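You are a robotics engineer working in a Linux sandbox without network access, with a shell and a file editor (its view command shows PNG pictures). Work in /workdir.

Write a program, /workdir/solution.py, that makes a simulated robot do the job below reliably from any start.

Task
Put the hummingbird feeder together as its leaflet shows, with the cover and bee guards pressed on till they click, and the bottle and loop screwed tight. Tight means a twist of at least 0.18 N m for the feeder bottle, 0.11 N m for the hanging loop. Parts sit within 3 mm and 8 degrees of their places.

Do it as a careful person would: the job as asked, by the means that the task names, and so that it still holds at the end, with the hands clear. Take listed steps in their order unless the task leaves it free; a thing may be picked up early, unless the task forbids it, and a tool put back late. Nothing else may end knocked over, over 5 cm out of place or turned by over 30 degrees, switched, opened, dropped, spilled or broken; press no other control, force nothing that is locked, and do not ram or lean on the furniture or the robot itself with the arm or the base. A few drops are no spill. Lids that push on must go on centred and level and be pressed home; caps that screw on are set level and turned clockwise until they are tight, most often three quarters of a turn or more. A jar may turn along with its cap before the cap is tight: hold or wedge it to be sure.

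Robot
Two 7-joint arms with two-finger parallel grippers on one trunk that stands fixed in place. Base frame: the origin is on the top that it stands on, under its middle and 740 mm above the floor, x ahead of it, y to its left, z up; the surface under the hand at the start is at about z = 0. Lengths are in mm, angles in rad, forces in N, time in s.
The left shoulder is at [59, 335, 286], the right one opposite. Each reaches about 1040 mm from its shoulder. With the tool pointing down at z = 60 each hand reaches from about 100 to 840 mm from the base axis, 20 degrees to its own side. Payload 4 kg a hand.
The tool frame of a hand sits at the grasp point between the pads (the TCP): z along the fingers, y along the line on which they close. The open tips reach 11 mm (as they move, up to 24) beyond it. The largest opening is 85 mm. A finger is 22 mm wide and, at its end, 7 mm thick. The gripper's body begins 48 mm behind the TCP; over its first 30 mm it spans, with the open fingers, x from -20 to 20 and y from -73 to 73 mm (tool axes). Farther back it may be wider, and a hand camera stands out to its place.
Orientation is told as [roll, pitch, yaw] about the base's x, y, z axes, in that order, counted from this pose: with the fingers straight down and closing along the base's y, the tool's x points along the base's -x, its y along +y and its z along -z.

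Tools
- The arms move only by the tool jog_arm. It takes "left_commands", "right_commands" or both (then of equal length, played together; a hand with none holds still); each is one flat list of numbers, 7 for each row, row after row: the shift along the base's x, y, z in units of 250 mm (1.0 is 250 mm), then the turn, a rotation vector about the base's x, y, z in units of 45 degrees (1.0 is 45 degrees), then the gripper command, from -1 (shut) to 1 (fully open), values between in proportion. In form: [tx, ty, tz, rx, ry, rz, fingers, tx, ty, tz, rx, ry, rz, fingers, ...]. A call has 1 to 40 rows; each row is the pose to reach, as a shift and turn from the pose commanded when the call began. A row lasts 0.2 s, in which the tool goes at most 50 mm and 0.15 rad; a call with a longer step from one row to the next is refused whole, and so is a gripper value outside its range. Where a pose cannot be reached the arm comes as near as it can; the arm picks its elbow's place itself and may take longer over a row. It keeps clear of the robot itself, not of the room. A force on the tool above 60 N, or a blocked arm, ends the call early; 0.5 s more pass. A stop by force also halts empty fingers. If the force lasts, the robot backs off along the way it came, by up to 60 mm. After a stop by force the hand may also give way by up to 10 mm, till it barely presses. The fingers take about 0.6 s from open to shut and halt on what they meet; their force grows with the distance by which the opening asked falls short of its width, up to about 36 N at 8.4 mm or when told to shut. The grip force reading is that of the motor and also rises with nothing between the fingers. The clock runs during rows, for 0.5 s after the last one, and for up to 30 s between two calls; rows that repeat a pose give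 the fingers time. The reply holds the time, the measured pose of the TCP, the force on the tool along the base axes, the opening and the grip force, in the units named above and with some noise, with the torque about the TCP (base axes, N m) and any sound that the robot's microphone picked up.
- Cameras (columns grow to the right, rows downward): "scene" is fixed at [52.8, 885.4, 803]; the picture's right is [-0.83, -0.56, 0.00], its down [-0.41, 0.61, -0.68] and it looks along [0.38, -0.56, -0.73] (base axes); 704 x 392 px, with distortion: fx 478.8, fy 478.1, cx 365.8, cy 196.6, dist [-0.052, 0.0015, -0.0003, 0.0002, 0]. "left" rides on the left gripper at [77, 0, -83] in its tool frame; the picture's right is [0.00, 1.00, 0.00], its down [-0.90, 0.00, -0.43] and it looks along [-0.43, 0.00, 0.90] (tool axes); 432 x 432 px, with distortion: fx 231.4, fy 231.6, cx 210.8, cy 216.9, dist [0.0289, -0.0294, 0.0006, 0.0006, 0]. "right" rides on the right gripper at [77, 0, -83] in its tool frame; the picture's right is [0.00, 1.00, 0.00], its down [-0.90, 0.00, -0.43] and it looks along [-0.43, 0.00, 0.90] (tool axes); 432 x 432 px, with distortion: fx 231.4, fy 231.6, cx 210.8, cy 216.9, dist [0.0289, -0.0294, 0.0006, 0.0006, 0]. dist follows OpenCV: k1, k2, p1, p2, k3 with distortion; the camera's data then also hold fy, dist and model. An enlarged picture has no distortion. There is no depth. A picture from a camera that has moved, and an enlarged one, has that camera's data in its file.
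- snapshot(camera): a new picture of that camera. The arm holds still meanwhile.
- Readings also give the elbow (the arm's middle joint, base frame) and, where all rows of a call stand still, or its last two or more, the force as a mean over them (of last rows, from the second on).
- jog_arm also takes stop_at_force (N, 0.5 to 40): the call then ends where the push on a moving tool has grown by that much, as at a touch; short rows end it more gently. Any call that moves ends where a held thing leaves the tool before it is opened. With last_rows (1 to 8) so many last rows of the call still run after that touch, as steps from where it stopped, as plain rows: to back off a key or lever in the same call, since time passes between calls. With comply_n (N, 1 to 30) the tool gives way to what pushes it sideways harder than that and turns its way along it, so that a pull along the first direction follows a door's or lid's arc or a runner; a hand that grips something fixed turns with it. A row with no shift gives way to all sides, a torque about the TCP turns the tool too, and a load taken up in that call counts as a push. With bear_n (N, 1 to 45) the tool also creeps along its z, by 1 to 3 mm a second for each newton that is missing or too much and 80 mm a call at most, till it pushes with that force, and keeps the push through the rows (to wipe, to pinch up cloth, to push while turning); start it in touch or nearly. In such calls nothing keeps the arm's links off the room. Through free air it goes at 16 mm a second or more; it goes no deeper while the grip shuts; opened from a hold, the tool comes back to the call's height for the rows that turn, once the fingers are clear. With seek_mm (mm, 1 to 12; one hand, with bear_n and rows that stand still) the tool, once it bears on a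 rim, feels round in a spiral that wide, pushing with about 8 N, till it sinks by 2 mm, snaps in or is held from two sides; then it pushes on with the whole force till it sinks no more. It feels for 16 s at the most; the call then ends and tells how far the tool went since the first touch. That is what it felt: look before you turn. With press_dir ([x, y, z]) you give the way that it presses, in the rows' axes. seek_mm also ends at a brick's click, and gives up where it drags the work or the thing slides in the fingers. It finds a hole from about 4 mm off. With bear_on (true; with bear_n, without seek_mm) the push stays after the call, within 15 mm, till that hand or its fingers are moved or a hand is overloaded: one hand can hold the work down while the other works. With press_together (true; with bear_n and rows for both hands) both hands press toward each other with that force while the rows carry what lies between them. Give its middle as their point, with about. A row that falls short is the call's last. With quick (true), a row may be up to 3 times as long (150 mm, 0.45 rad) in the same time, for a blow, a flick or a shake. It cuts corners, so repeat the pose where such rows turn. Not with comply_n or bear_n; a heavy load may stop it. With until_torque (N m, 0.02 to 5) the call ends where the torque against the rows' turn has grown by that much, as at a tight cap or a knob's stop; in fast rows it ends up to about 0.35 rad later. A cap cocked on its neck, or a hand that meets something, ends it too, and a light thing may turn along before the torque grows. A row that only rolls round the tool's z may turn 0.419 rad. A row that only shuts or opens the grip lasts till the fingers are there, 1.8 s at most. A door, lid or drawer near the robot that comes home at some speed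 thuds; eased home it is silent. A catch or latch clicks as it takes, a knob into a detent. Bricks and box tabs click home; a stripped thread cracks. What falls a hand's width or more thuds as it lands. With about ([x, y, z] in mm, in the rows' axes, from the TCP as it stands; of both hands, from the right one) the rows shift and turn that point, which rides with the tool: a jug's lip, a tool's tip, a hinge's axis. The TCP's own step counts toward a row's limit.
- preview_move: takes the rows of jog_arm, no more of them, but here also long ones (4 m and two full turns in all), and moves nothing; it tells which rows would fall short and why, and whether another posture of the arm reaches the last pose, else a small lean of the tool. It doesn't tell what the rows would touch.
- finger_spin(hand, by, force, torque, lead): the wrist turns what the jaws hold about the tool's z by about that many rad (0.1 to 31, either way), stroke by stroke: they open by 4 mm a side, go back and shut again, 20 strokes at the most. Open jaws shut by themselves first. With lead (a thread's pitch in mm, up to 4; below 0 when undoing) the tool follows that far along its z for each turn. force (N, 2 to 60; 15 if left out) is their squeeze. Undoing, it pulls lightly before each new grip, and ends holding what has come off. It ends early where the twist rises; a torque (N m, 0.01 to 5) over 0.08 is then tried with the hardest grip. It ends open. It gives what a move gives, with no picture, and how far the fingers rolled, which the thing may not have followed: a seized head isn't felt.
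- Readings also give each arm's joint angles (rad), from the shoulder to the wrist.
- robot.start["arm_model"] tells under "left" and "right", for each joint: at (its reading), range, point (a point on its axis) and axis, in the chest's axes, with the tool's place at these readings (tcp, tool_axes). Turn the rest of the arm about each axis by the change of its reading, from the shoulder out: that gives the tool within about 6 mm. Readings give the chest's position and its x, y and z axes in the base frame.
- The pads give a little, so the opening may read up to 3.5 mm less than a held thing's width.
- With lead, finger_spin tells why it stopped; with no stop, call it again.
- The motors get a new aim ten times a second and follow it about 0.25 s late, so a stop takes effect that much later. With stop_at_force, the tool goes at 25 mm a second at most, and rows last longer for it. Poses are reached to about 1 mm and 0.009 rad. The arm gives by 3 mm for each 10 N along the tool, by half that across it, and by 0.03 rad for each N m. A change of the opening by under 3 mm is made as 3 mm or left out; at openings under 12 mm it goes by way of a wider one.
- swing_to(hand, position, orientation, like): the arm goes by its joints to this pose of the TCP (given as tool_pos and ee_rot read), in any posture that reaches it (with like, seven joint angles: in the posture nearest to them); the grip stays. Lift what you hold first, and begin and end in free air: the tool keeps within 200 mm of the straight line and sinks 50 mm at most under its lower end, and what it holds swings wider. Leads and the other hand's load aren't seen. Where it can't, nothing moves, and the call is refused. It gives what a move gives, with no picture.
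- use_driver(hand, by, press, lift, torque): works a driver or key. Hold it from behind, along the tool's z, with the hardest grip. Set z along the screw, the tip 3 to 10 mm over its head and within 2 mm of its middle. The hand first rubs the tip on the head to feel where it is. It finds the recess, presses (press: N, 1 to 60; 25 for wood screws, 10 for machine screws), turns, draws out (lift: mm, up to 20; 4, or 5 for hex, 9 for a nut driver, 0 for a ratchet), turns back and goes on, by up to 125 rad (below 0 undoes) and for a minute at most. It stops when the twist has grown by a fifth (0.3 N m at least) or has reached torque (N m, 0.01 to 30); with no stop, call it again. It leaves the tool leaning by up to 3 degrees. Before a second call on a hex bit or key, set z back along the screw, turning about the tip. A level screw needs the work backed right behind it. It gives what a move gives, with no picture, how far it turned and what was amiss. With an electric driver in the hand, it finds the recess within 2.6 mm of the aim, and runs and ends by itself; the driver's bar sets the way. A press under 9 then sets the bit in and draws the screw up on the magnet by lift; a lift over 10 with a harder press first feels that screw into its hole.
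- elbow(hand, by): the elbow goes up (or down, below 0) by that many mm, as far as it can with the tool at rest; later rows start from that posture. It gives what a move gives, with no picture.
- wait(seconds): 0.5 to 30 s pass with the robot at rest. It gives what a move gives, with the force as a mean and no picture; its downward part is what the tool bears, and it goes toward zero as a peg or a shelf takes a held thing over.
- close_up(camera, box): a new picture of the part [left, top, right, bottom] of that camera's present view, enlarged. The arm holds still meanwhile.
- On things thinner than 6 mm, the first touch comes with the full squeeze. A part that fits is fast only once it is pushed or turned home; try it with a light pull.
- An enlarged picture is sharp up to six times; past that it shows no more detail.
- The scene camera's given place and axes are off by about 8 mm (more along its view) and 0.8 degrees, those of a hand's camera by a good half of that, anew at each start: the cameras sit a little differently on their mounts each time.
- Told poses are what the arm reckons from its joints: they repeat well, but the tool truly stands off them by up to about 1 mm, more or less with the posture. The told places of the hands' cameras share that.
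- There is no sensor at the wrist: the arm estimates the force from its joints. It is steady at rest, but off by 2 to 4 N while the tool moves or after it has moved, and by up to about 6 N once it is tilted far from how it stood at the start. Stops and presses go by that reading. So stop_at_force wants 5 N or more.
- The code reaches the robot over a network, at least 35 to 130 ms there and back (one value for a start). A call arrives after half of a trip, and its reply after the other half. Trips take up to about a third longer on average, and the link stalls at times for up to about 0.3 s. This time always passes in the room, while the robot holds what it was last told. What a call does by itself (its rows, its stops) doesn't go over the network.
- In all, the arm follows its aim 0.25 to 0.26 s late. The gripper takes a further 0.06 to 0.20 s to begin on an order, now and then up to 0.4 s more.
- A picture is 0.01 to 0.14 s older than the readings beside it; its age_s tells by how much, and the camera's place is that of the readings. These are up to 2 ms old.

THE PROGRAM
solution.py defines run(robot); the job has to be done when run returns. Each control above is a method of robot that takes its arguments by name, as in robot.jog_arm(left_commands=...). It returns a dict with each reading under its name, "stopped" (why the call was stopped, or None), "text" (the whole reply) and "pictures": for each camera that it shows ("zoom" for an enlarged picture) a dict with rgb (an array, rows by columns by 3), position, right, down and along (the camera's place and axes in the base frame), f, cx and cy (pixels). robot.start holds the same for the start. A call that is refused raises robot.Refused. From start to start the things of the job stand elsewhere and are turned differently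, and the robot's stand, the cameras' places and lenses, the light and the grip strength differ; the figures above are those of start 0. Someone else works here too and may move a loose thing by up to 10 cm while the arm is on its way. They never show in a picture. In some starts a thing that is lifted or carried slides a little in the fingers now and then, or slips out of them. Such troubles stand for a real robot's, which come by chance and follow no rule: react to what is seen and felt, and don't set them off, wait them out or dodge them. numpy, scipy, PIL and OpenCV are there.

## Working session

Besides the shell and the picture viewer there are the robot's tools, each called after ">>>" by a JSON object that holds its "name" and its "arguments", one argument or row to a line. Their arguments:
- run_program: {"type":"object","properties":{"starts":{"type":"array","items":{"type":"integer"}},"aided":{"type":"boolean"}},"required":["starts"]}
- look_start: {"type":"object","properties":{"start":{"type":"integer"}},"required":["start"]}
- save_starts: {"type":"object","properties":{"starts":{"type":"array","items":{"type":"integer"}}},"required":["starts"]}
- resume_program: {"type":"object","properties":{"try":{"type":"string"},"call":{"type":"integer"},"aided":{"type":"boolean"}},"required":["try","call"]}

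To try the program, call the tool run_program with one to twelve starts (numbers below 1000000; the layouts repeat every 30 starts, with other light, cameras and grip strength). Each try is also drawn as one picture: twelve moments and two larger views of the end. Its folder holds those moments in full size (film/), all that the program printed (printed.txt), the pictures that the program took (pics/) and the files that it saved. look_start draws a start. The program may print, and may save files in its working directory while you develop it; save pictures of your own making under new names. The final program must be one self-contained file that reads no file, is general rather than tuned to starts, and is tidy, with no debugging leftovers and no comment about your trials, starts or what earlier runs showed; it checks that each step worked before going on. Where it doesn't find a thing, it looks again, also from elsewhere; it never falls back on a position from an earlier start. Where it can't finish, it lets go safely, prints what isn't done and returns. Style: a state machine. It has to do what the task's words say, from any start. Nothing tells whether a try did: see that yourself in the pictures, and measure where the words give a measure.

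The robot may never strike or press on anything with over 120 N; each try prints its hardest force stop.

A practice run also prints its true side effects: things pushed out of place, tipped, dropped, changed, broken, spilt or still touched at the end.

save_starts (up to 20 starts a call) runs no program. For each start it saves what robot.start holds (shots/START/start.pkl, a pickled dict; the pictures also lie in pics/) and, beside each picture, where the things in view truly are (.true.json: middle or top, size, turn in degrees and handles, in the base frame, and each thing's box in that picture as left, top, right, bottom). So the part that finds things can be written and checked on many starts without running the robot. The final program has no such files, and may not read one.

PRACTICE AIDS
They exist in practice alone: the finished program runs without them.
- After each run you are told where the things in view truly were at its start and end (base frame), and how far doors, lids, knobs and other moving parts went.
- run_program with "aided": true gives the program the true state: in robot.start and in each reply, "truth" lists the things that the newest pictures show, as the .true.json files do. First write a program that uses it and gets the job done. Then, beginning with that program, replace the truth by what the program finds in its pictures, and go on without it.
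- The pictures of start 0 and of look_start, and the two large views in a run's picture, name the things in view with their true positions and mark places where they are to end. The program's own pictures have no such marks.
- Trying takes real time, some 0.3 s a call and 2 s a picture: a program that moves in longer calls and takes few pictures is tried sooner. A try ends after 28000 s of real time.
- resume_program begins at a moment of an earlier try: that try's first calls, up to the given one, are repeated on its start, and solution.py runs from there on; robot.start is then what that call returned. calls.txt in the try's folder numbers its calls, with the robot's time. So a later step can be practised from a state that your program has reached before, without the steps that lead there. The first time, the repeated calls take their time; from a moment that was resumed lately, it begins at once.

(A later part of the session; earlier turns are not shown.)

```bash
cd /workdir; cat src/j_job*
```

```text
# --------------------------------------------------------------------------- the job

PARKING_WAY = [tool_pose([450, -350, 430], -0.8), tool_pose([250, -650, 430], -1.6)]
NECK_GAP, NECK_TOP = 29.0, 50.0    # at this opening the fingertips stand on the rim of the cover's neck
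MOST_TROUBLES, MOST_ROUNDS = 20, 70


class State(Enum):
    START = auto()
    SURVEY = auto()
    CALIBRATE = auto()
    CHOOSE = auto()
    CLEAR_WAY = auto()
    FETCH = auto()
    LAY_BASIN = auto()
    MOUNT = auto()
    PRESS = auto()
    SCREW = auto()
    TIGHTEN = auto()
    CONFIRM = auto()
    RECOVER = auto()
    FINISH = auto()
    DONE = auto()


def hops(step):
    """Level shifts to try: none at first, then rings round that."""
    rings = [circle(k * step, 0, 6 * k) @ turn_z(0.5 * k) for k in (1, 2)]
    return np.vstack([np.zeros(3), *rings])


def brace_pose(guard, bearing):
    """The tool pose that takes a mounted bee guard from outside, over the rim of its flower."""
    pose = tool_pose([0, 0, 0], bearing, math.radians(60))
    return pose.moved(guard + UP * 5.5 - pose.R @ [-10, 0, tip_reach(GUARD.width)])


class Job:
    """The state machine. Each state is a method that returns the next state."""

    def __init__(self, robot):
        self.link, self.bench = Link(robot), Bench()
        self.feeder = self.bench.feeder
        self.hand, self.helper = Hand(self.link, "left", self.bench), Hand(self.link, "right", self.bench)
        self.eye = Eye(self.hand)
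        self.part = None           # the loose part that is being worked on
        self.owed = None           # the state that the part last put on still has to go through
        self.brace = None          # the helper's way back while it holds the feeder
        self.pictures, self.surveys, self.calibrated = [], 0, False
        self.clicks, self.rounds, self.troubles, self.lost = 0, 0, [], False

    def run(self):
        state = State.START
        while state is not State.DONE:
            try:
                state = getattr(self, state.name.lower())()
            except (Trouble, self.link.robot.Refused) as trouble:
                print(f"{state.name.lower()}: {trouble}")
                self.troubles.append(trouble)
                if state is State.FINISH:
                    break
                state = State.RECOVER if len(self.troubles) < MOST_TROUBLES else State.FINISH
        print("not done: " + ", ".join(self.undone()) if self.undone() else "the feeder is put together")

    def undone(self):
        missing = [kind.name for kind in KINDS if self.feeder.count(kind) < kind.count]
        return missing + ([f"{self.owed.name.lower()} the {self.feeder.places[-1][0].name}"] if self.owed else [])

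    # ---- states

    def start(self):
        """The helper goes out of the way and out of the pictures."""
        helper = self.helper
        way = [helper.aim, helper.aim.moved(UP * (PARKING_WAY[0].p[2] - helper.aim.p[2])), *PARKING_WAY]
        helper.follow([pose for a, b in zip(way, way[1:]) for pose in line(a, b)])
        helper.picture()
        return State.SURVEY

    def survey(self):
        self.pictures = self.eye.sweep(0.08 * wrap(self.surveys, 3))
        self.surveys += 1
        self.eye.study(self.pictures)
        self.lost = False
        if not self.feeder.places:
            self.bench.site = None
        return State.CHOOSE if self.calibrated else State.CALIBRATE

    def calibrate(self):
        def awkward(guard):
            room = distances([guard.frame.p], self.bench.columns()[self.bench.columns()[:, 3] > 45])[0]
            return abs(self.hand.polar(guard.frame)[0] - 400) + 2 * max(0, 130 - room)

        for guard in sorted(self.bench.loose(GUARD), key=awkward):
            if self.eye.calibrate(guard):
                self.calibrated = True
                self.eye.study(self.pictures)
                return State.CHOOSE
        raise Lost("the camera could not be checked on a bee guard")

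    def choose(self):
        """Picks what to do next, in the leaflet's order."""
        bench, self.rounds = self.bench, self.rounds + 1
        kind = next((kind for kind in KINDS if self.feeder.count(kind) < kind.count), None)
        if self.owed:
            return self.owed
        if kind is None or self.rounds > MOST_ROUNDS:
            return State.FINISH
        if not bench.loose(kind):
            raise Lost(f"no {kind.name} is in sight")
        if bench.site is None:
            bench.choose_site(self.hand.shoulder, self.helper.shoulder)

        def handiest(parts):
            return min(parts, key=lambda part: (part.troubles, norm(part.frame.p - bench.site)))

        self.part = handiest(bench.loose(kind))
        if bench.in_the_way(self.part):
            self.part = handiest(bench.in_the_way(self.part))
            return State.CLEAR_WAY
        return State.FETCH

    def clear_way(self):
        self.take(self.part)
        self.put_aside(stand=self.part.stands)
        return State.CHOOSE

    def fetch(self):
        """Takes the part. One that is not held as it has to go on is stood on the table and taken anew."""
        part, hand = self.part, self.hand
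        self.take(part)
        if part.kind is BASIN:
            return State.LAY_BASIN
        if part.stands and (part.kind in (COVER, PERCH) or abs(hand.pose.lean) < 0.05):
            return State.MOUNT
        self.put_aside(stand=can_stand(hand.hold) or part.stands)
        return State.CHOOSE

    def lay_basin(self):
        self.put_down([(0, upright(self.bench.site, yaw)) for yaw in YAWS])
        self.bench.parts.remove(self.part)
        self.feeder.frame = self.part.frame
        self.feeder.places.append((BASIN, ORIGIN))
        self.owed = State.CONFIRM
        return self.owed

    def mount(self):
        """Looks at the feeder past the held part, then feels the part into its place."""
        hand, feeder, kind = self.hand, self.feeder, self.part.kind
        for _ in range(3):
            option = hand.reach(self.mountings(), kind.opening, self.bench.columns(self.part, feeder=False))
            before = feeder.frame
            self.eye.locate_rod() if kind in (MOAT, LOOP) else self.eye.locate_feeder()
            if alike(before, feeder.frame, 10, 0.15):
                break
        place, turn = option.detail
        self.clicks = self.link.clicks
        self.insert(feeder.frame @ place @ upright([0, 0, 0], turn))
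        if kind is COVER:
            feeder.frame = upright(hand.load.p * [1, 1, 0], hand.load.yaw)
        self.bench.parts.remove(self.part)
        feeder.places.append((kind, place))
        self.owed = State.SCREW if FITTINGS[kind].pitch else State.PRESS if kind in (COVER, GUARD) else State.CONFIRM
        if kind not in (GUARD, BOTTLE, LOOP):
            hand.let_go(hand.width + 7, 50)
        return self.owed

    def press(self):
        """Presses the cover or a guard till it clicks: in the grip if it is still held, else with the fingertips."""
        hand, (kind, place) = self.hand, self.feeder.places[-1]
        gap, top = (NECK_GAP, NECK_TOP) if kind is COVER else (0, GUARD.seat + GUARD.height)
        if not hand.held:
            option = self.hover(place, top + tip_reach(gap), gap)
            self.eye.locate_feeder()
            pose = tool_pose([*(self.feeder.frame @ place).p[:2], option.pose.p[2]], option.pose.yaw)
            hand.go(pose.back(14))
            hand.feel(pose.back(-2))
        for push in (22, 34, 45, 45):
            if self.link.clicks == self.clicks:
                hand.bear(push)
        hand.let_go(kind.opening if hand.held else gap, 50)
        if self.link.clicks == self.clicks:
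            raise Trouble(f"the {kind.name} has not clicked")
        print(f"the {kind.name} has clicked")
        self.owed = State.CONFIRM
        return self.owed

    def screw(self):
        """Runs the thread down, the feeder standing free, till the part sinks no more."""
        hand, kind = self.hand, self.feeder.places[-1][0]
        per_rad = FITTINGS[kind].pitch / TAU
        self.hold_top()
        self.feeder.turn_known = False
        for strokes in range(1, 12):
            if hand.stroke < 1:
                self.wind_back()
            hand.bear(8)
            height = hand.load.p[2]
            rest = (height - kind.seat + 0.25 * strokes) / per_rad
            angle = min(hand.stroke, max(0.3, rest))
            hand.roll(-angle, bear_n=8)
            stuck = height - hand.load.p[2] < 0.3 * angle * per_rad
            if angle > rest - 0.3 or stuck and height < kind.seat + 3:
                break
        if hand.load.p[2] > kind.seat + 3:
            raise Trouble(f"the {kind.name} does not go down its thread")
        self.owed = State.TIGHTEN
        return self.owed

    def tighten(self):
        """Turns the part in small steps; the helper holds the feeder at a guard and feels the twist."""
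        hand, kind = self.hand, self.feeder.places[-1][0]
        self.hold_top()
        clockwise = heading(self.hold_feeder() - PI / 2)

        def turn(angle, **options):
            hand.roll(angle, **options)
            return clockwise @ self.helper.read("mean force") * PORT_CIRCLE / 1000

        twists, wanted = [turn(0, bear_n=15)], FITTINGS[kind].torque
        while twists[-1] - min(twists[-16:]) < wanted and twists[-1] - min(twists) < wanted + 0.12:
            if hand.stroke < 0.15:
                raise Trouble(f"the {kind.name} is not tight yet")
            twists.append(turn(-0.065 if twists[-1] > min(twists[-16:]) + 0.04 else -0.11, bear_n=15))
        twist = twists[-1] - min(twists[-16:])
        hand.ease()
        for _ in range(5):
            if turn(0.07) < twists[-1] - 0.7 * twist:
                break
        print(f"the {kind.name} is tight at {twist:.2f} N m")
        self.owed, self.feeder.turn_known = State.CONFIRM, False
        hand.let_go(kind.opening, 70)
        self.free_feeder()
        return self.owed

    def confirm(self):
        """Looks whether the part last put on sits at its place."""
        feeder, (kind, place) = self.feeder, self.feeder.places[-1]
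        self.hover(place, kind.seat + kind.height + 25, max(self.hand.gap, 40))
        photo = self.eye.locate_feeder()
        self.owed = None
        if kind in (PERCH, FLOWER, MOAT) and not self.eye.sees_in_place(photo, kind, place):
            feeder.places.pop()
            raise Lost(f"the {kind.name} is not at its place")
        self.bench.site = feeder.frame.p
        print(f"the {kind.name} is in place")
        return State.CHOOSE

    def recover(self):
        """Makes safe; looks anew if a part is lost, or if even the sure things on the map bar the way."""
        trouble = self.troubles[-1]
        self.lost |= isinstance(trouble, Lost) or isinstance(trouble, Blocked) and not self.bench.forget_specks()
        if self.part:
            self.part.troubles += 1
        self.make_safe()
        return State.SURVEY if self.lost else State.CHOOSE

    def finish(self):
        self.make_safe()
        self.hand.rise(max(0.0, 320 - self.hand.pose.p[2]))
        return State.DONE

    # ---- what the states are made of

    def make_safe(self):
        """Lets go of the feeder, and lays down a loose part that is still held."""
        hand = self.hand
        if hand.held in self.bench.parts:
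            try:
                self.put_aside(stand=hand.held.stands)
            except Blocked:
                self.put_down([(0, hand.held.frame)])
        elif hand.held or hand.asked == 0:
            hand.let_go(hand.gap + 14, 70)
        self.free_feeder()

    def take(self, part):
        """Looks at the part from near by till the plan stands, then grips it."""
        hand, chosen = self.hand, None
        gap = part.kind.opening + 6 * (not part.stands)
        columns = self.bench.columns(part, feeder=part in self.bench.parts)
        for _ in range(5):
            options = grasps(part)
            for option in options if chosen else []:
                option.cost += 2 * (not alike(option.pose, chosen.pose, 30, 0.2))
            option = hand.reach(options, gap, columns)
            if chosen and alike(option.pose, chosen.pose, 12, 0.2):
                return hand.grip(part, option.pose, option.detail)
            chosen = option
            self.eye.locate(part)
        raise Trouble(f"no steady plan to take the {part.kind.name}")

    def put_down(self, frames):
        """Sets the held part on the table in the easiest of these frames (cost, frame)."""
        hand, part = self.hand, self.hand.held
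        poses = [(cost, frame @ hand.hold.inverse(), frame) for cost, frame in frames]
        gap = part.kind.opening + 6 * (not part.stands)
        option = hand.reach([Option(cost, pose.moved(UP * 50), pose.moved(UP * 3), frame)
                             for cost, pose, frame in poses], gap)
        hand.go(option.pose.moved(UP * 19))
        hand.feel(option.pose.moved(-UP * 7), 6, 2)
        hand.check_hold()
        part.frame = Frame(np.r_[hand.load.p[:2], option.detail.p[2]], option.detail.R)
        hand.let_go(gap, 45)

    def put_aside(self, stand):
        """Sets the held part on a free spot: upright, or lying with its top toward the shoulder."""
        hand, part, kind = self.hand, self.hand.held, self.hand.held.kind
        frames, (x, y, _) = [], hand.hold.R[2]
        for cost, point in self.bench.free_spots(hand.shoulder, part, kind.radius if stand else kind.height / 2):
            reach, bearing = hand.polar(upright(point))[:2]
            if stand:
                frames += [(cost, upright(point, yaw)) for yaw in YAWS[::2]]
            else:
                rest = (-math.atan2(y, x), *kind.rests[0][1:])
                frames += [(cost + abs(turn) + max(0, 430 - reach) / 30, lying(kind, point, bearing + PI + turn, rest))
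                           for turn in np.linspace(-1.5, 1.5, 7)]
        self.put_down(frames)

    def mountings(self):
        """Options to put the held part on, each with its place on the feeder and its turn there."""
        hand, feeder, kind = self.hand, self.feeder, self.part.kind
        fitting, tool, options = FITTINGS[kind], hand.hold.inverse(), []
        above = max(part.columns()[:, 3].max() for part in feeder.parts()) + (45 if kind is COVER else 16) - kind.seat
        for place in feeder.open_places(kind):
            if kind is PERCH:
                turns = np.arange(4) * PI / 2
            elif kind.count > 1:
                turns = math.atan2(place.p[1], place.p[0]) - tool.yaw + np.array([0, PI])
            else:
                turns = YAWS
            for turn in turns:
                pose = feeder.frame @ place @ upright([0, 0, 0], turn) @ tool
                near = pose.moved(UP * above + fitting.aside * heading(pose.yaw))
                cost = abs(hand.polar(pose)[3] - FIRST_TWIST + 0.2) if fitting.pitch else 0
                options.append(Option(cost, near, pose, (place, turn)))
        return options

    def insert(self, seat):
        """Lowers the held part toward its seat; where it lands on a rim, tries again a little to each side."""
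        hand, kind = self.hand, self.part.kind
        fitting = FITTINGS[kind]

        def pose(height, shift):
            return seat.moved(UP * (height - kind.seat) + shift) @ hand.hold.inverse()

        way = [pose(hand.load.p[2], 0)] * 2
        for shift in hops(fitting.hop):
            way = line(hand.aim, way[0]) + line(way[0], pose(fitting.rim + 4, shift))
            hand.follow(way + way[-1:])
            hand.feel(pose(fitting.goal, shift), 6, 1.5)
            hand.check_hold()
            if hand.load.p[2] < fitting.caught:
                return
            way = [Frame(np.r_[hand.aim.p[:2], hand.pose.p[2] + 3], hand.aim.R)]
        hand.rise(25)
        raise Trouble(f"the {kind.name} does not go into its place")

    def hover(self, place, height, gap):
        """Goes with the fingers straight down over a place on the feeder, from where the TCP can sink to the height."""
        point = np.r_[(self.feeder.frame @ place).p[:2], height]
        poses = [tool_pose(point, yaw) for yaw in [self.hand.aim.yaw, *YAWS]]
        options = [Option(0.5 * abs(wrap(pose.yaw - poses[0].yaw)), pose.back(35), pose) for pose in poses]
        return self.hand.reach(options, gap, self.bench.columns(feeder=False))

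    def hold_top(self):
        """Takes the bottle or loop on the feeder again, if the hand has let go of it."""
        if not self.hand.held:
            self.take(self.feeder.parts()[-1])

    def wind_back(self):
        """Takes the part anew with the wrist turned back; the loop's ring allows only half turns."""
        angle, period = FIRST_TWIST - self.hand.polar_now()[3], self.hand.held.kind.period
        angle = angle // period * period if period else angle
        if angle > 0.3:
            self.hand.regrip(angle)

    def hold_feeder(self):
        """The helper takes a bee guard, which is first turned its way; tells the guard's bearing."""
        hand, helper, feeder = self.hand, self.helper, self.feeder
        columns, spins = self.bench.columns(feeder=False), np.arange(12) * PI / 24
        for attempt in range(6):
            if hand.stroke < 2.8:
                self.wind_back()
            feeder.frame, feeder.turn_known = upright(hand.load.p * [1, 1, 0], feeder.frame.yaw), False
            self.eye.locate_feeder()
            costs = [next(helper.ranked(self.braces(spin), 26, columns), [math.inf])[0] + 0.7 * (spin > 0) + 0.2 * spin
                     for spin in spins]
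            spin = spins[np.argmin(costs)]
            if spin == 0 or attempt > 2:
                try:
                    option = helper.reach(self.braces(0), 26, columns, [[*feeder.frame.p[:2], 100, 700]])
                except Trouble:
                    spin = spin or 0.3
                else:
                    self.brace = option.near
                    helper.close_at(option.pose, GUARD.gaps, GUARD.name)
                    return option.detail
            hand.roll(-spin, bear_n=8)
        raise Trouble("the right hand cannot get at the feeder")

    def braces(self, spin):
        """The helper's options to take a guard once the feeder has turned clockwise by spin."""
        frame, options = self.feeder.frame, []
        for bearing in frame.yaw - spin + np.arange(4) * PI / 2:
            pose = brace_pose(frame.p + PORT_CIRCLE * heading(bearing) + UP * GUARD.seat, bearing)
            crowding = max(0.0, -math.cos(bearing - self.hand.polar(frame)[1]))
            options.append(Option(3 * crowding, pose.back(110), pose, bearing))
        return options

    def free_feeder(self):
        if self.brace:
            self.helper.fingers(26)
            self.helper.go(self.brace)
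            self.brace = None
            self.helper.travel(PARKING_WAY[-1])


def run(robot):
    Job(robot).run()
```

```bash
cd /workdir; cat src/a_head.py src/b_arm.py
```

```text
"""Puts the hummingbird feeder together in the order of its leaflet.

The left hand does the work, guided by its own camera. The right hand holds the feeder
against turning while the bottle and the loop are tightened, and measures their twist.
Lengths are in mm, angles in rad, forces in N.
"""
import heapq
import itertools
import math
from dataclasses import dataclass
from enum import Enum, auto

import cv2
import numpy as np
from scipy import ndimage, optimize
from scipy.spatial.transform import Rotation

PI, TAU = math.pi, math.tau
UP = np.array([0.0, 0.0, 1.0])


class Trouble(Exception):
    """A step did not work as planned; it may be tried again."""


class Lost(Trouble):
    """A part is not where it was last seen."""


class Blocked(Trouble):
    """The map shows no way for the hand."""


# --------------------------------------------------------------------------- geometry

def wrap(angle, period=TAU):
    return (angle + period / 2) % period - period / 2


def norm(v):
    return float(np.linalg.norm(v))


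def heading(angle):
    return np.array([math.cos(angle), math.sin(angle), 0.0])


def turn_z(a):
    c, s = math.cos(a), math.sin(a)
    return np.array([[c, -s, 0], [s, c, 0], [0, 0, 1.0]])


def turn_y(a):
    c, s = math.cos(a), math.sin(a)
    return np.array([[c, 0, s], [0, 1.0, 0], [-s, 0, c]])


def rotation(vector):
    return Rotation.from_rotvec(vector).as_matrix()


def rotation_vector(matrix):
    return Rotation.from_matrix(matrix).as_rotvec()


def circle(radius, z, count=72):
    a = np.arange(count) * TAU / count
    return np.c_[radius * np.cos(a), radius * np.sin(a), np.full(count, float(z))]


@dataclass
class Frame:
    """A place and three axes (the columns of R)."""
    p: np.ndarray
    R: np.ndarray

    def __matmul__(self, other):
        return Frame(self.p + self.R @ other.p, self.R @ other.R)

    def inverse(self):
        return Frame(-self.R.T @ self.p, self.R.T)

    def apply(self, points):
        return self.p + np.asarray(points, float) @ self.R.T

    def moved(self, shift):
        return Frame(self.p + shift, self.R)

    def back(self, distance):
        return self.moved(-distance * self.R[:, 2])

    @property
    def yaw(self):
        return math.atan2(-self.R[0, 1], self.R[1, 1])

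    @property
    def lean(self):
        """For a tool: how far it is tipped about its closing line; above 0 its camera goes up."""
        z = turn_z(-self.yaw) @ self.R[:, 2]
        return math.atan2(-z[0], -z[2])


ORIGIN = Frame(np.zeros(3), np.eye(3))
FINGERS_DOWN = np.diag([-1.0, 1.0, -1.0])


def tool_pose(p, yaw, lean=0.0):
    return Frame(np.array(p, float), turn_z(yaw) @ turn_y(lean) @ FINGERS_DOWN)


def upright(p, yaw=0.0):
    return Frame(np.array(p, float), turn_z(yaw))


# --------------------------------------------------------------------------- the arm

UPPER_ARM, FOREARM, WRIST_TO_TCP = 421.0, 314.0, 310.0
FULL_OPENING = 85.0
ROW_SHIFT, ROW_TURN, MAX_ROWS = 45.0, 0.14, 40
CAMERA_MOUNT = Frame(np.array([76.9, 0.0, -82.7]),
                     np.array([[0.0, -0.9028, -0.4300], [1.0, 0.0, 0.0], [0.0, -0.4300, 0.9028]]))


def tip_reach(gap):
    """How far the fingertips stand beyond the TCP at this opening."""
    return math.sqrt(57.14 ** 2 - (gap / 2 - 4.9) ** 2) - 32.65


def hand_balls(gap):
    """Balls (x, y, z, radius) in the tool frame that cover the hand."""
    tip, half = tip_reach(gap), gap / 2
    balls = [(0, 0, -70, 23), (-46, 0, -92, 20), (82, 0, -94, 21), (55, 0, -110, 12),
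             (55, -28, -140, 22), (55, 28, -140, 22)]
    balls += [(0, 0, -z, 43 if z < 220 else 52) for z in range(112, 330, 35)]
    for side in (-1, 1):
        balls += [(x, side * (half + 4), tip - 4, 4) for x in (-7, 0, 7)]
        balls += [(x, side * (half + 5), tip - z, 6) for x in (-5.5, 5.5) for z in (12, 22, 31)]
        balls += [(0, side * (half + 15), tip - 46, 17), (0, side * (0.6 * half + 32), tip / 2 - 58, 19),
                  (0, side * (0.2 * half + 46), -76, 19), (0, side * (0.5 * half + 10), tip / 2 - 52, 18)]
    return np.array(balls, float)


def hand_pieces(gap):
    """Convex pieces in the tool frame that cover what the hand's camera sees of the hand."""
    tip, half = tip_reach(gap), gap / 2

    def block(*levels):
        return np.array([(x, y, z) for wide, inner, outer, z in levels for x in (-wide, wide) for y in (inner, outer)])

    finger = [block((12, half - 0.5, half + 8.5, tip + 1), (12, half - 0.5, half + 11, tip - 38)),
              block((15, half - 1, half + 20, tip - 34), (21, 0.3 * half - 3, 0.4 * half + 58, -62))]
    return [piece * [1, side, 1] for piece in finger for side in (-1, 1)] + [block((22, -45, 45, -47), (40, -45, 45, -75))]


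def line(start, goal, step=ROW_SHIFT, turn_step=ROW_TURN):
    """Poses on the straight way from start (left out) to goal."""
    shift, turn = goal.p - start.p, rotation_vector(goal.R @ start.R.T)
    n = max(1, math.ceil(max(norm(shift) / step, norm(turn) / turn_step)))
    return [Frame(start.p + shift * k / n, rotation(turn * k / n) @ start.R) for k in range(1, n + 1)]


def told_camera(picture):
    return Frame(np.array(picture["position"], float), np.c_[picture["right"], picture["down"], picture["along"]])


class Link:
    """The robot, its latest readings and the number of clicks heard so far."""

    def __init__(self, robot):
        self.robot, self.reply, self.clicks = robot, robot.start, 0

    def act(self, control, **arguments):
        self.reply = getattr(self.robot, control)(**arguments)
        self.clicks += any(text.startswith("heard") and ("snap" in text or "click" in text)
                           for text in self.reply["text"].splitlines())


class Arm:
    """One arm: readings, rows of motion and what it can reach."""

    def __init__(self, link, side):
        start = link.robot.start
        self.link, self.side, self.asked = link, side, FULL_OPENING
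        joints = start["arm_model"][side]["point"]
        self.shoulder = np.array([*joints[0][:2], joints[1][2]]) + start["chest position"]
        self.offsets, self.offset = [], np.zeros(3)
        self.aim = self.pose

    def read(self, name):
        return self.link.reply[f"{self.side}_{name}"]

    @property
    def pose(self):
        turn = Rotation.from_euler("xyz", self.read("ee_rot")).as_matrix()
        return Frame(self.offset + self.read("tool_pos"), turn @ FINGERS_DOWN)

    @property
    def gap(self):
        return self.read("finger_gap")

    def picture(self, box=None):
        """A picture from this hand's camera. Its told place also shows the offset of the pose readings."""
        robot = self.link.robot
        picture = (robot.close_up(camera=self.side, box=box)["pictures"]["zoom"] if box
                   else robot.snapshot(camera=self.side)["pictures"][self.side])
        self.offsets.append((told_camera(picture) @ CAMERA_MOUNT.inverse()).p - self.read("tool_pos"))
        change = np.median(self.offsets, 0) - self.offset
        self.offset, self.aim = self.offset + change, self.aim.moved(change)
        return picture

    def rows(self, path):
        grip = min(1.0, max(-1.0, 2 * self.asked / FULL_OPENING - 1))
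        flat, last = [], np.zeros(3)
        for pose in path:
            turn = rotation_vector(pose.R @ self.aim.R.T)
            last = turn * (1 - TAU / norm(turn)) if norm(turn - last) > PI else turn
            flat += [*((pose.p - self.aim.p) / 250), *(last / (PI / 4)), grip]
        return {f"{self.side}_commands": [float(v) for v in flat]}

    def reckon(self, goal):
        """Rows count from the commanded pose. Small misses are mostly scatter; large ones show where it lies."""
        pose = self.pose
        shift, turn = pose.p - goal.p, rotation_vector(pose.R @ goal.R.T)
        self.aim = Frame(goal.p + shift * np.where(np.abs(shift) > 0.9, 1.0, 0.25),
                         rotation(turn * np.where(np.abs(turn) > 0.009, 1.0, 0.25)) @ goal.R)
        return norm(shift)

    def follow(self, path, **options):
        """Runs the poses as rows; tells why the robot stopped early, or None."""
        for first in range(0, len(path), MAX_ROWS):
            part = path[first:first + MAX_ROWS]
            self.link.act("jog_arm", **self.rows(part), **options)
            miss = self.reckon(part[-1])
            if self.link.reply["stopped"] or miss > 25:
                return self.link.reply["stopped"] or "fell short"
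        return None

    def go(self, goal):
        return self.follow(line(self.aim, goal) + [goal])

    def feel(self, goal, force=7.0, step=3.0):
        """Goes slowly toward the goal; tells whether it was stopped on the way."""
        return self.follow(line(self.aim, goal, step), stop_at_force=force) is not None

    def rise(self, by):
        return self.go(self.aim.moved(UP * by))

    def fingers(self, gap):
        self.asked = gap
        self.follow([self.aim] * 3)
        return self.gap

    def reaches(self, path):
        """Asks the robot whether it can follow the path."""
        stride = math.ceil(len(path) / MAX_ROWS)
        return "short" not in self.link.robot.preview_move(**self.rows(path[::-1][::stride][::-1]))["text"]

    def raise_elbow(self):
        """Turns the elbow back up when it has drifted to a side."""
        wrist = self.pose.back(WRIST_TO_TCP).p - self.shoulder
        side = np.cross(UP, wrist)
        if abs((self.read("elbow") - self.shoulder) @ side) > 130 * norm(side):
            self.link.act("elbow", hand=self.side, by=300)
            self.reckon(self.aim)

    def polar(self, pose):
        """Distance and bearing from the shoulder, height, yaw against that bearing, lean."""
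        x, y, _ = pose.p - self.shoulder
        bearing = math.atan2(y, x)
        return np.array([math.hypot(x, y), bearing, pose.p[2], (pose.yaw - bearing) % TAU - TAU, pose.lean])

    def polar_now(self):
        """The present polar pose, its yaw on the side of the wrist's dead zone that the wrist is on."""
        now, roll = self.polar(self.aim), self.read("joint angles")[6] * np.sign(self.shoulder[1])
        if roll < -1.0 and now[3] < -1.5 * PI:
            now[3] += TAU
        if roll > 1.0 and now[3] > -0.5 * PI:
            now[3] -= TAU
        return now

    def from_polar(self, polar):
        distance, bearing, z, twist, lean = polar
        x, y, _ = self.shoulder + distance * heading(bearing)
        return tool_pose([x, y, z], bearing + twist, lean)

    def arc(self, corners, step=ROW_SHIFT):
        """A path round the shoulder through polar poses, with a halt at each."""
        path = []
        for a, b in zip(corners, corners[1:]):
            d = np.abs(b - a)
            length = math.hypot(d[0], d[1] * max(a[0], b[0]), d[2])
            turn = math.hypot(b[1] + b[3] - a[1] - a[3], d[4])
            if length > 0.5 or turn > 0.005:
                n = math.ceil(max(length / step, turn / ROW_TURN))
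                path += [self.from_polar(a + (b - a) * k / n) for k in [*range(1, n + 1), n]]
        return path or [self.from_polar(corners[-1])]

    def strain(self, pose):
        """0 for an easy pose, more toward the joints' ends, infinite out of reach."""
        wrist = pose.back(WRIST_TO_TCP).p - self.shoulder
        span = norm(wrist)
        if not 252 < span < 722:
            return math.inf
        bearing = math.atan2(wrist[1], wrist[0])
        rise = math.asin(wrist[2] / span) + math.acos(
            (UPPER_ARM ** 2 + span ** 2 - FOREARM ** 2) / (2 * UPPER_ARM * span))
        forearm = (wrist - UPPER_ARM * (math.cos(rise) * heading(bearing) + math.sin(rise) * UP)) / FOREARM
        bend = math.acos(min(1.0, forearm @ pose.R[:, 2]))
        side = heading(bearing + PI / 2)
        hinge = np.cross(forearm, pose.R[:, 2]) + 0.1 * side
        hinge /= norm(hinge)
        swing = math.acos(np.clip(hinge @ side, -1, 1))
        roll = math.acos(np.clip(-hinge @ pose.R[:, 1], -1, 1))
        twist = abs(self.polar(pose)[3] + PI)
        if bend > 1.95:
            return math.inf
        over = [(285 - span) / 40, (span - 680) / 40, (bend - 1.6) / 0.3, (swing - 1.3) / 0.8,
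                (roll - 2.4) / 0.5, (twist - 2.4) / 0.6]
        return sum(max(0.0, v) ** 2 for v in over)
```

```bash
cd /workdir; cat src/c_view.py src/d_parts.py src/e_overview.py
```

```text
# --------------------------------------------------------------------------- pictures

class View:
    """A picture without distortion and the place of its camera."""

    def __init__(self, picture, mount_error, gap=FULL_OPENING):
        self.gap = gap
        self.rgb = np.ascontiguousarray(picture["rgb"])
        self.f, self.centre = picture["f"], np.array([picture["cx"], picture["cy"]]) - 0.5
        if "dist" in picture:
            lens = [[self.f, 0, self.centre[0]], [0, picture["fy"], self.centre[1]], [0, 0, 1]]
            ideal = [[self.f, 0, self.centre[0]], [0, self.f, self.centre[1]], [0, 0, 1]]
            maps = cv2.initUndistortRectifyMap(np.array(lens), np.array(picture["dist"], float), None,
                                               np.array(ideal), self.rgb.shape[1::-1], cv2.CV_32FC1)
            self.rgb = cv2.remap(self.rgb, *maps, cv2.INTER_CUBIC, borderMode=cv2.BORDER_REPLICATE)
        self.told = told_camera(picture)
        self.tool = self.told @ CAMERA_MOUNT.inverse()
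        self.camera = self.told @ mount_error

    def project(self, points):
        local = (np.asarray(points, float) - self.camera.p) @ self.camera.R
        return self.centre + self.f * local[..., :2] / np.maximum(local[..., 2:], 1e-3)

    def on_level(self, pixels, z):
        """The points at height z that these pixels show."""
        flat = (np.asarray(pixels, float) - self.centre) / self.f
        rays = np.concatenate([flat, np.ones_like(flat[..., :1])], -1) @ self.camera.R.T
        return self.camera.p + rays * (np.asarray(z)[..., None] - self.camera.p[2]) / rays[..., 2:]

    def scale(self, point):
        """Pixels per mm at a point."""
        return self.f / ((point - self.camera.p) @ self.camera.R[:, 2])

    def behind(self, centres, radii):
        """A mask of the pixels that balls in the base frame hide."""
        rows, cols = np.mgrid[1:self.rgb.shape[0]:3, 1:self.rgb.shape[1]:3]
        rays = np.dstack([cols - self.centre[0], rows - self.centre[1], np.full(rows.shape, self.f)])
        rays /= np.linalg.norm(rays, axis=2, keepdims=True)
        local = (centres - self.camera.p) @ self.camera.R
        limit = (local ** 2).sum(1) - radii ** 2
        hidden = (rays @ local[limit > 0].T > np.sqrt(limit[limit > 0])).any(2)
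        return cv2.resize(hidden.astype(np.uint8), self.rgb.shape[1::-1], interpolation=cv2.INTER_NEAREST) > 0

    def behind_hand(self, margin):
        balls = hand_balls(self.gap)
        balls = balls[(balls[:, 0] < 50) & (balls[:, 2] > -120)]
        return self.behind(self.tool.apply(balls[:, :3]), balls[:, 3] + margin)

    def level_map(self, z):
        """The homography from x and y on a level to pixels."""
        lens = np.array([[self.f, 0, self.centre[0]], [0, self.f, self.centre[1]], [0, 0, 1]])
        return lens @ self.camera.R.T @ np.c_[[1, 0, 0], [0, 1, 0], z * UP - self.camera.p]


def ramp(value, low, high):
    return np.clip((value - low) / (high - low), 0, 1)


def sample(image, pixels):
    """Values of an image between its pixels; NaN outside."""
    pixels = np.asarray(pixels, np.float32)
    grid = pixels.reshape(-1, pixels.shape[-2], 2)
    values = cv2.remap(image, grid, None, cv2.INTER_LINEAR, borderMode=cv2.BORDER_CONSTANT,
                       borderValue=(math.nan,) * 4)
    return values.reshape(pixels.shape[:-1] + image.shape[2:])


def table_colour(views):
    """The colour cast of the grey table, as gains that make it neutral."""
    pixels = np.vstack([view.rgb[:240:4, ::4].reshape(-1, 3) for view in views]).astype(float) + 1
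    tint = pixels / pixels.mean(1, keepdims=True)
    grey = tint[(np.ptp(tint, axis=1) < 0.36) & (pixels.mean(1) > 50) & (pixels.max(1) < 245)]
    centre = np.median(grey, 0)
    for spread in (0.10, 0.07, 0.05):
        centre = np.median(grey[np.abs(grey - centre).max(1) < spread], 0)
    return (1 / centre).astype(np.float32)


def tint_maps(rgb, palest=1.0):
    """For each colour of the kit, how much each pixel is of it (0 to 1)."""
    hue, saturation, _ = cv2.split(cv2.cvtColor(rgb, cv2.COLOR_RGB2HSV))

    def tint(middle, width, least):
        least = min(least, palest)
        return ramp(np.abs(wrap(hue - middle, 360)), width + 8, width) * ramp(saturation, least, least + 0.15)

    return {"red": tint(0, 12, 0.2), "yellow": tint(47, 8, 0.4), "green": tint(130, 25, 0.16),
            "blue": tint(218, 16, 0.35), "grey": ramp(saturation, 0.34, 0.22)}


def colour_maps(view, gains, per_mm):
    """The tints, and what is white or black against its surroundings."""
    rgb = cv2.GaussianBlur(view.rgb.astype(np.float32) * gains, (0, 0), 0.6) + 4
    small = cv2.resize(np.clip(rgb.mean(2), 0, 255).astype(np.uint8), None, fx=0.25 / per_mm, fy=0.25 / per_mm,
                       interpolation=cv2.INTER_AREA)
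    around = cv2.resize(cv2.medianBlur(small, 17), rgb.shape[1::-1]).astype(np.float32) + 1
    maps = tint_maps(rgb)
    return {**maps, "white": maps["grey"] * ramp(rgb.mean(2) / around, 1.06, 1.3),
            "black": ramp(rgb.max(2) / around, 0.72, 0.5)}


# --------------------------------------------------------------------------- the parts

PORT_CIRCLE = 41.0


def lathe(*profile, at=(0, 0, 0), count=48):
    """The corners of a turned piece, from pairs of radius and height."""
    return np.vstack([circle(radius, z, count) for radius, z in profile]) + at


def spun(cue, points, count, first=0.0):
    return [(cue, points @ turn_z(first + k * TAU / count).T) for k in range(count)]


def hoop(cue, radius, thickness, count):
    section = circle(thickness, 0, 10)[:, [0, 2, 1]] + [radius, 0, 0]
    return spun(cue, np.vstack([section, section @ turn_z(TAU / count).T]), count)


def bar(inner, outer, low, high):
    return np.array([(x, y, z) for x in (inner, outer) for y in (-1.9, 1.9) for z in (low, high)])


# Each shape is a list of convex pieces with the cue that shows their edges (None: it only hides what is behind).
SHAPES = {
    "basin": [("red", lathe((45, 0), (54.4, 12), (54.9, 23.2), (54.3, 24), count=72))],
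    "cover": [("red", lathe((58.5, 0), (58.9, 10.8), count=72)), ("red", lathe((20, 11), (20, 32))),
              ("hole", lathe((16, 33)))]
    + [piece for post in spun("red", lathe((3.7, 17), (3.7, 23), at=(PORT_CIRCLE, 0, 0), count=16), 4)
       for piece in (post, ("hole", lathe((1.4, 24), at=[*post[1].mean(0)[:2], 0], count=16)))],
    "perch ring": [(cue, points + [0, 0, 2.6]) for cue, points in hoop("green", 71.9, 2.4, 32)]
    + spun("green", bar(22, 64, 16, 20), 4, PI / 4) + spun(None, bar(62, 74, 4, 19), 4, PI / 4)
    + [("green", lathe((24.2, 14), (24.2, 24)))],
    "flower": spun(None, lathe((8.3, 0), (8.3, 9), at=(6.8, 0, 0)), 5)
    + spun("white", lathe((8.3, 10), at=(6.8, 0, 0)), 5) + [("hole", lathe((4.55, 7)))],
    "bee guard": [("yellow", lathe((7.4, 0), (7.4, 11), (5.4, 14))), ("hole", lathe((2, 14)))],
    "bottle": [("red", lathe((24.2, 0), (24.2, 16.8))), (None, lathe((22, 17), (28.5, 30), (28.5, 96), (22, 106))),
               ("rich", lathe((22.8, 106.5), (22.8, 110), (21.5, 111))), ("pale", lathe((4, 111.5), (4, 133.5))),
               ("pale", lathe((4, 133.5), (4, 144.2), (3.1, 145)))],
    "ant moat": [("blue", lathe((23.8, 0), (26.9, 21.3), (26, 22.2))), ("hole", lathe((4.5, 22)))],
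    "hanging loop": [("black", lathe((9.9, 0), (9.9, 16.4)))]
    + [(cue, points[:, [2, 0, 1]] + [0, 0, 27.9]) for cue, points in hoop("black", 11, 2.9, 16)],
}


@dataclass(frozen=True)
class Kind:
    """A sort of part. Its own frame has z along its axis and the origin in the middle of its foot."""
    name: str
    count: int
    bulk: tuple            # discs (radius, from z, to z) that cover it
    seat: float            # the height of its foot in the finished feeder
    width: float           # where the fingers take it
    wall: tuple            # the heights between which they take it; their tips go down to the lower
    opening: float
    period: float = 0.0    # the turn after which it looks the same; 0 for a round part
    rests: tuple = ()      # how it may lie on its side: its roll, the rise of its axis and the height of its middle

    @property
    def radius(self):
        return max(radius for radius, _, _ in self.bulk)

    @property
    def height(self):
        return self.bulk[-1][2]

    @property
    def gaps(self):
        """The least and most that the opening may read in a good hold."""
        return max(self.width - 4, 1.5), self.width + 3.5

    @property
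    def shape(self):
        return SHAPES[self.name]


BASIN = Kind("basin", 1, ((55, 0, 24),), 0, 4.5, (13, 24), 24)
COVER = Kind("cover", 1, ((59, 0, 11), (45, 11, 24), (20, 24, 33)), 17, 39, (17, 33), 54, PI / 2)
PERCH = Kind("perch ring", 1, ((74.5, 0, 24),), 14, 48.5, (17, 24), 62, PI / 2)
FLOWER = Kind("flower", 4, ((15, 0, 10),), 28, 30, (2, 7), 44, TAU / 5)
GUARD = Kind("bee guard", 4, ((7.5, 0, 14),), 35, 15, (5.5, 11), 31, rests=((0, 0.085, 7.2),))
BOTTLE = Kind("bottle", 1, ((28, 0, 111), (4, 111, 145)), 38, 56, (90, 106), 76, rests=((0, 0, 28),))
MOAT = Kind("ant moat", 1, ((27, 0, 22),), 149, 53.5, (7, 21), 70)
LOOP = Kind("hanging loop", 1, ((10, 0, 17), (14, 17, 42)), 171, 20, (6.5, 16), 38, PI,
            rests=((0, 0, 10), (0.7, -0.07, 9.8), (-0.7, -0.07, 9.8), (0, -0.28, 8.3)))
KINDS = (BASIN, COVER, PERCH, FLOWER, GUARD, BOTTLE, MOAT, LOOP)


@dataclass(frozen=True)
class Fitting:
    """How a kind of part goes on. The heights are those of its foot over the table."""
    rim: float       # it rests this high if it misses
    caught: float    # below this it has gone in
    goal: float      # the hand takes it this far
    hop: float       # the step of the search for its place
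    aside: float     # how far the hand stands aside to see past it
    pitch: float = 0.0
    torque: float = 0.0    # the twist to tighten it with, in N m, well above the least that is asked


FITTINGS = {
    COVER: Fitting(24, 21, 17, 1.5, 85),
    PERCH: Fitting(36, 30, 20, 1.5, 0),
    FLOWER: Fitting(41, 36, 32.5, 0.9, 28),
    GUARD: Fitting(41, 38.5, 35, 0.9, 28),
    BOTTLE: Fitting(50, 48.2, 44, 1.2, 60, pitch=4, torque=0.33),
    MOAT: Fitting(183, 152, 148, 0.9, 45),
    LOOP: Fitting(183, 179.5, 175, 0.8, 30, pitch=2, torque=0.24),
}


def lying(kind, middle, bearing, rest=None):
    """The frame of a part on its side, its top toward the bearing."""
    roll, rise, z = rest or kind.rests[0]
    axes = turn_z(bearing) @ turn_y(PI / 2 - rise) @ turn_z(roll)
    return Frame(np.array([middle[0], middle[1], z]) - axes[:, 2] * kind.height / 2, axes)


@dataclass(eq=False)
class Part:
    kind: Kind
    frame: Frame
    troubles: int = 0

    @property
    def middle(self):
        return self.frame.apply([0, 0, self.kind.height / 2])

    @property
    def stands(self):
        return self.frame.R[2, 2] > 0.7

    @property
    def upside_down(self):
        return self.frame.R[2, 2] < -0.7

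    @property
    def bearing(self):
        """Where the top of a lying part points."""
        return math.atan2(self.frame.R[1, 2], self.frame.R[0, 2])

    def balls(self):
        """Balls (x, y, z, radius) in its own frame that cover it."""
        balls = []
        for radius, low, high in self.kind.bulk:
            size = min(radius, (high - low) / 2)
            for z in np.linspace(low + size, high - size, math.ceil((high - low) / size) - 1):
                ring = circle(radius - size, z, 1 if radius == size else math.ceil(4 * (radius - size) / size) + 4)
                balls += [(*c, size) for c in ring]
        return np.array(balls)

    def columns(self):
        """Upright columns (x, y, radius, top) that cover it where it is."""
        if self.stands:
            return np.array([(*self.frame.p[:2], r, self.frame.p[2] + top) for r, _, top in self.kind.bulk])
        balls = self.balls()
        centres = self.frame.apply(balls[:, :3])
        return np.c_[centres[:, :2], balls[:, 3], centres[:, 2] + balls[:, 3]]


def clearance(poses, balls, columns):
    """For each pose, the least distance between balls that ride on the tool and upright columns."""
    places = np.array([pose.apply(balls[:, :3]) for pose in poses])
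    least = np.full(len(poses), 60.0)
    for k, centres in enumerate(places):
        low, high = centres[:, :2].min(0) - 105, centres[:, :2].max(0) + 105
        near = columns[np.all((columns[:, :2] + columns[:, 2:3] > low)
                              & (columns[:, :2] - columns[:, 2:3] < high), 1)]
        if len(near):
            aside = np.hypot(centres[:, :1] - near[:, 0], centres[:, 1:2] - near[:, 1]) - near[:, 2]
            above = centres[:, 2:] - near[:, 3]
            apart = np.hypot(np.maximum(aside, 0), np.maximum(above, 0)) - balls[:, 3:]
            least[k] = min(least[k], apart.min())
    return least


# --------------------------------------------------------------------------- finding things from above

CELL = 2.0


def stencils(kind):
    """The ways in which a kind shows from above: whether it lies, the level, the colour and weighted zones."""
    def ring(low, high, x0=0.0):
        return lambda x, y: (np.hypot(x - x0, y) >= low) & (np.hypot(x - x0, y) <= high)

    def box(low, high, half):
        return lambda x, y: (x >= low) & (x <= high) & (np.abs(y) <= half)

    return {
        BASIN: [(False, 22, "red", [(1, ring(40, 52)), (-1, ring(63, 69))])],
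        COVER: [(False, 11, "red", [(1, ring(44, 56)), (-1, ring(66, 72))])],
        PERCH: [(False, 4, "green", [(1.5, ring(70, 74)), (-0.75, ring(58, 64)), (-0.75, ring(80, 86))])],
        FLOWER: [(False, 8, "white", [(1, ring(6.5, 12)), (-0.2, ring(0, 2.5)), (-1, ring(19, 25))])],
        GUARD: [(False, 8, "yellow", [(1, ring(0, 5.5)), (-2, ring(14, 20))])],
        MOAT: [(False, 16, "blue", [(1, ring(0, 23)), (-1, ring(36, 42))])],
        BOTTLE: [(True, 28, "red", [(0.5, box(-69, -56, 21)), (0.5, box(41, 44, 17)), (-1, box(-36, 22, 22)),
                                    (-0.2, box(56, 66, 20))]),
                 (False, 110, "red", [(1.2, ring(10, 20)), (-1.5, ring(28, 34))])],
        LOOP: [(True, 10, "black", [(0.6, box(-20, -6, 8)), (0.6, ring(9, 13, 7.5)), (-1, ring(27, 32))]),
               (False, 12, "black", [(0.7, ring(0, 8)), (-1.5, ring(20, 26))])],
    }[kind]


class Overview:
    """Wide pictures laid onto the table top, where stencils find the parts."""

    def __init__(self, views, gains, low, high, room):
        self.low, self.size = np.array(low, float), np.ceil(np.subtract(high, low) / CELL).astype(int)
        self.views = []
        for view in views:
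            maps = colour_maps(view, gains, view.f / view.camera.p[2])
            maps["value"] = view.rgb.max(2).astype(np.float32)
            hidden = view.behind_hand(3)
            for x, y, radius, top in room:
                ends = np.array([[x, y, 0], [x, y, top]])
                if (ends[1] - view.camera.p) @ view.camera.R[:, 2] > 20:
                    a, b = np.clip(view.project(ends), -3000, 3000).astype(int)
                    cv2.line(hidden.view(np.uint8), a, b, 1, max(1, round(2 * radius * view.f / norm(ends[1] - view.camera.p))))
            self.views.append((view, maps, (~hidden).astype(np.float32)))

    def layer(self, colour, z):
        """The mean of a colour map over the views, and which cells any of them shows."""
        total = weight = 0
        to_mm = np.array([[CELL, 0, self.low[0]], [0, CELL, self.low[1]], [0, 0, 1]])
        x, y = np.meshgrid(*(self.low[k] + CELL * np.arange(self.size[k], dtype=np.float32) for k in (0, 1)))
        for view, maps, shown in self.views:
            value, seen = (cv2.warpPerspective(image, view.level_map(z) @ to_mm, self.size,
                                               flags=cv2.INTER_LINEAR | cv2.WARP_INVERSE_MAP)
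                           for image in (maps[colour], shown))
            slant = np.hypot(x - view.camera.p[0], y - view.camera.p[1]) / (view.camera.p[2] - z)
            seen = seen * (slant < 1.25) / (0.3 + slant ** 2) ** 2
            total, weight = total + value * seen, weight + seen
        return (total / (weight + 1e-6)).astype(np.float32), (weight > 0.05).astype(np.float32)

    def mean_round(self, layer, point, low, high):
        values, seen = layer
        spots = np.vstack([circle(r, 0, 16)[:, :2] for r in np.linspace(low, high, 3)]) + point[:2]
        cells = (spots - self.low) / CELL
        shown = np.nan_to_num(sample(seen, cells))
        return np.nansum(sample(values, cells) * shown) / (shown.sum() + 1e-6)

    def table_margins(self, parts):
        """For each cell, how far the bare table reaches round it once the parts are away."""
        (grey, seen), (value, _) = self.layer("grey", 0), self.layer("value", 0)
        bare = (grey > 0.6) & (seen > 0)
        bare = (bare & (np.abs(np.log((value + 1) / np.median(value[bare]))) < 0.55)).astype(np.uint8)
        for x, y, radius, top in np.vstack([part.columns() for part in parts]):
            cell = np.round((np.array([x, y]) - self.low) / CELL).astype(int)
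            cv2.circle(bare, cell, round((radius + 8 + 0.5 * top) / CELL), 1, -1)
        bare = cv2.morphologyEx(bare, cv2.MORPH_CLOSE, np.ones((3, 3), np.uint8))
        return cv2.distanceTransform(bare, cv2.DIST_L2, 5) * CELL

    def match(self, layer, zones, bearing):
        """For each cell, how well the zones of a stencil, turned to the bearing, match a layer there."""
        (values, seen), score = layer, 0
        x, y = np.meshgrid(*[np.arange(-44, 45) * CELL] * 2)
        c, s = math.cos(bearing), math.sin(bearing)
        for weight, zone in zones:
            kernel = zone(c * x + s * y, c * y - s * x).astype(np.float32)
            edge = min(np.nonzero(kernel + kernel.T + kernel[::-1] + kernel.T[::-1])[0])
            kernel = kernel[edge:89 - edge, edge:89 - edge] / kernel.sum()
            total, share = (cv2.filter2D(image, -1, kernel, borderType=cv2.BORDER_CONSTANT)
                            for image in (values * seen, seen))
            score = score + weight * total / np.maximum(share, 0.6)
        return score

    def find(self, kind, raised=0.0, least=0.45):
        """Likely parts of a kind, the best first."""
        found, grey, value = [], self.layer("grey", 0), self.layer("value", raised + 24)
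        for lies, z, colour, zones in stencils(kind):
            layer, bearings = self.layer(colour, raised + z), np.arange(30 if lies else 1) * TAU / 30
            scores = np.array([self.match(layer, zones, bearing) for bearing in bearings])
            best = scores.max(0)
            for _ in range(12):
                row, col = np.unravel_index(best.argmax(), best.shape)
                middle, score = self.low + CELL * np.array([col, row]), float(best[row, col])
                cv2.circle(best, (int(col), int(row)), round((kind.radius + 8) / CELL), 0, -1)
                reach = max(kind.radius, kind.height / 2)
                score *= ramp(self.mean_round(grey, middle, reach + 10, reach + 22), 0.2, 0.6)
                if kind in (BASIN, COVER):
                    dark = self.mean_round(value, middle, 0, 9) / (self.mean_round(value, middle, 22, 40) + 1)
                    score *= ramp(dark, 0.9, 0.7) if kind is COVER else ramp(dark, 0.7, 0.9)
                frame = lying(kind, middle, bearings[scores[:, row, col].argmax()]) if lies else upright([*middle, 0])
                found.append((score, Part(kind, frame)))
        return [part for score, part in sorted(found, key=lambda hit: -hit[0]) if score > least]


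def stereo_points(view, others):
    """Points on edges that the view and its neighbours agree about, by a sweep of levels."""
    def grey(v):
        return cv2.GaussianBlur(v.rgb.astype(np.float32) @ np.float32([0.2, 0.4, 0.4]), (0, 0), 0.7)

    def mean(image):
        return cv2.blur(image, (7, 7))

    own, size = grey(view), view.rgb.shape[1::-1]
    own_mean = mean(own)
    spread = np.sqrt(np.maximum(mean(own * own) - own_mean ** 2, 0))
    hand = view.behind_hand(6)
    images = [grey(other) for other in others]
    for image in images:
        image[hand] = 0
    levels = view.camera.p[2] - 1 / np.linspace(1 / 1300, 1 / 140, 170)
    match = np.empty((len(levels), *own.shape), np.float32)
    for k, z in enumerate(levels):
        both = []
        for other, image in zip(others, images):
            seen = cv2.warpPerspective(image, other.level_map(z) @ np.linalg.inv(view.level_map(z)), size,
                                       flags=cv2.INTER_LINEAR | cv2.WARP_INVERSE_MAP)
            seen_mean = mean(seen)
            both.append(2 * (mean(own * seen) - own_mean * seen_mean)
                        / (spread ** 2 + mean(seen * seen) - seen_mean ** 2 + 2))
        match[k] = np.min(both, 0)
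    edge = np.abs(own - own_mean) > 2.5
    rows, cols = np.nonzero((match.max(0) > 0.72) & (spread > 4) & edge & ~hand)
    curves = match[:, rows, cols]
    peak = curves.argmax(0)
    rival = np.where(np.abs(np.arange(len(levels))[:, None] - peak) > 4, curves, 0).max(0)
    sure = rival < curves.max(0) - 0.15
    return view.on_level(np.c_[cols, rows][sure], levels[peak[sure]])


def room_columns(clouds, parts, least=1):
    """Upright columns (x, y, radius, top) for what is no part, and somewhere at least that many cells thick."""
    cell, low, shape = 8.0, np.array([-150.0, -650.0, 0.0]), (130, 190, 44)
    own = np.vstack([np.empty((0, 4))] + [part.columns() for part in parts])
    votes, hits = np.zeros(shape, np.int8), np.zeros(shape, bool)
    for points in clouds:
        apart = np.hypot(points[:, :1] - own[:, 0], points[:, 1:2] - own[:, 1]) - own[:, 2]
        points = points[~((apart < 13) & (points[:, 2:] < own[:, 3] + 25)).any(1) & (points[:, 2] > 7)]
        index = np.floor((points - low) / cell).astype(int)
        counts = np.zeros(shape, np.float32)
        np.add.at(counts, tuple(index[np.all((index >= 0) & (index < shape), 1)].T), 1)
        hits |= counts > 0
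        votes += ndimage.uniform_filter(counts, 3) * 27 > 2.5
    tops = (hits & (votes >= 2)) * (np.arange(shape[2]) + 1) * cell
    tops = ndimage.grey_closing(tops.max(2), size=(5, 5))
    i, j = np.nonzero(ndimage.binary_propagation(ndimage.minimum_filter(tops, least) > 0, mask=tops > 0))
    return np.c_[low[0] + (i + 0.5) * cell, low[1] + (j + 0.5) * cell, np.full(len(i), cell / 2), tops[i, j]]
```

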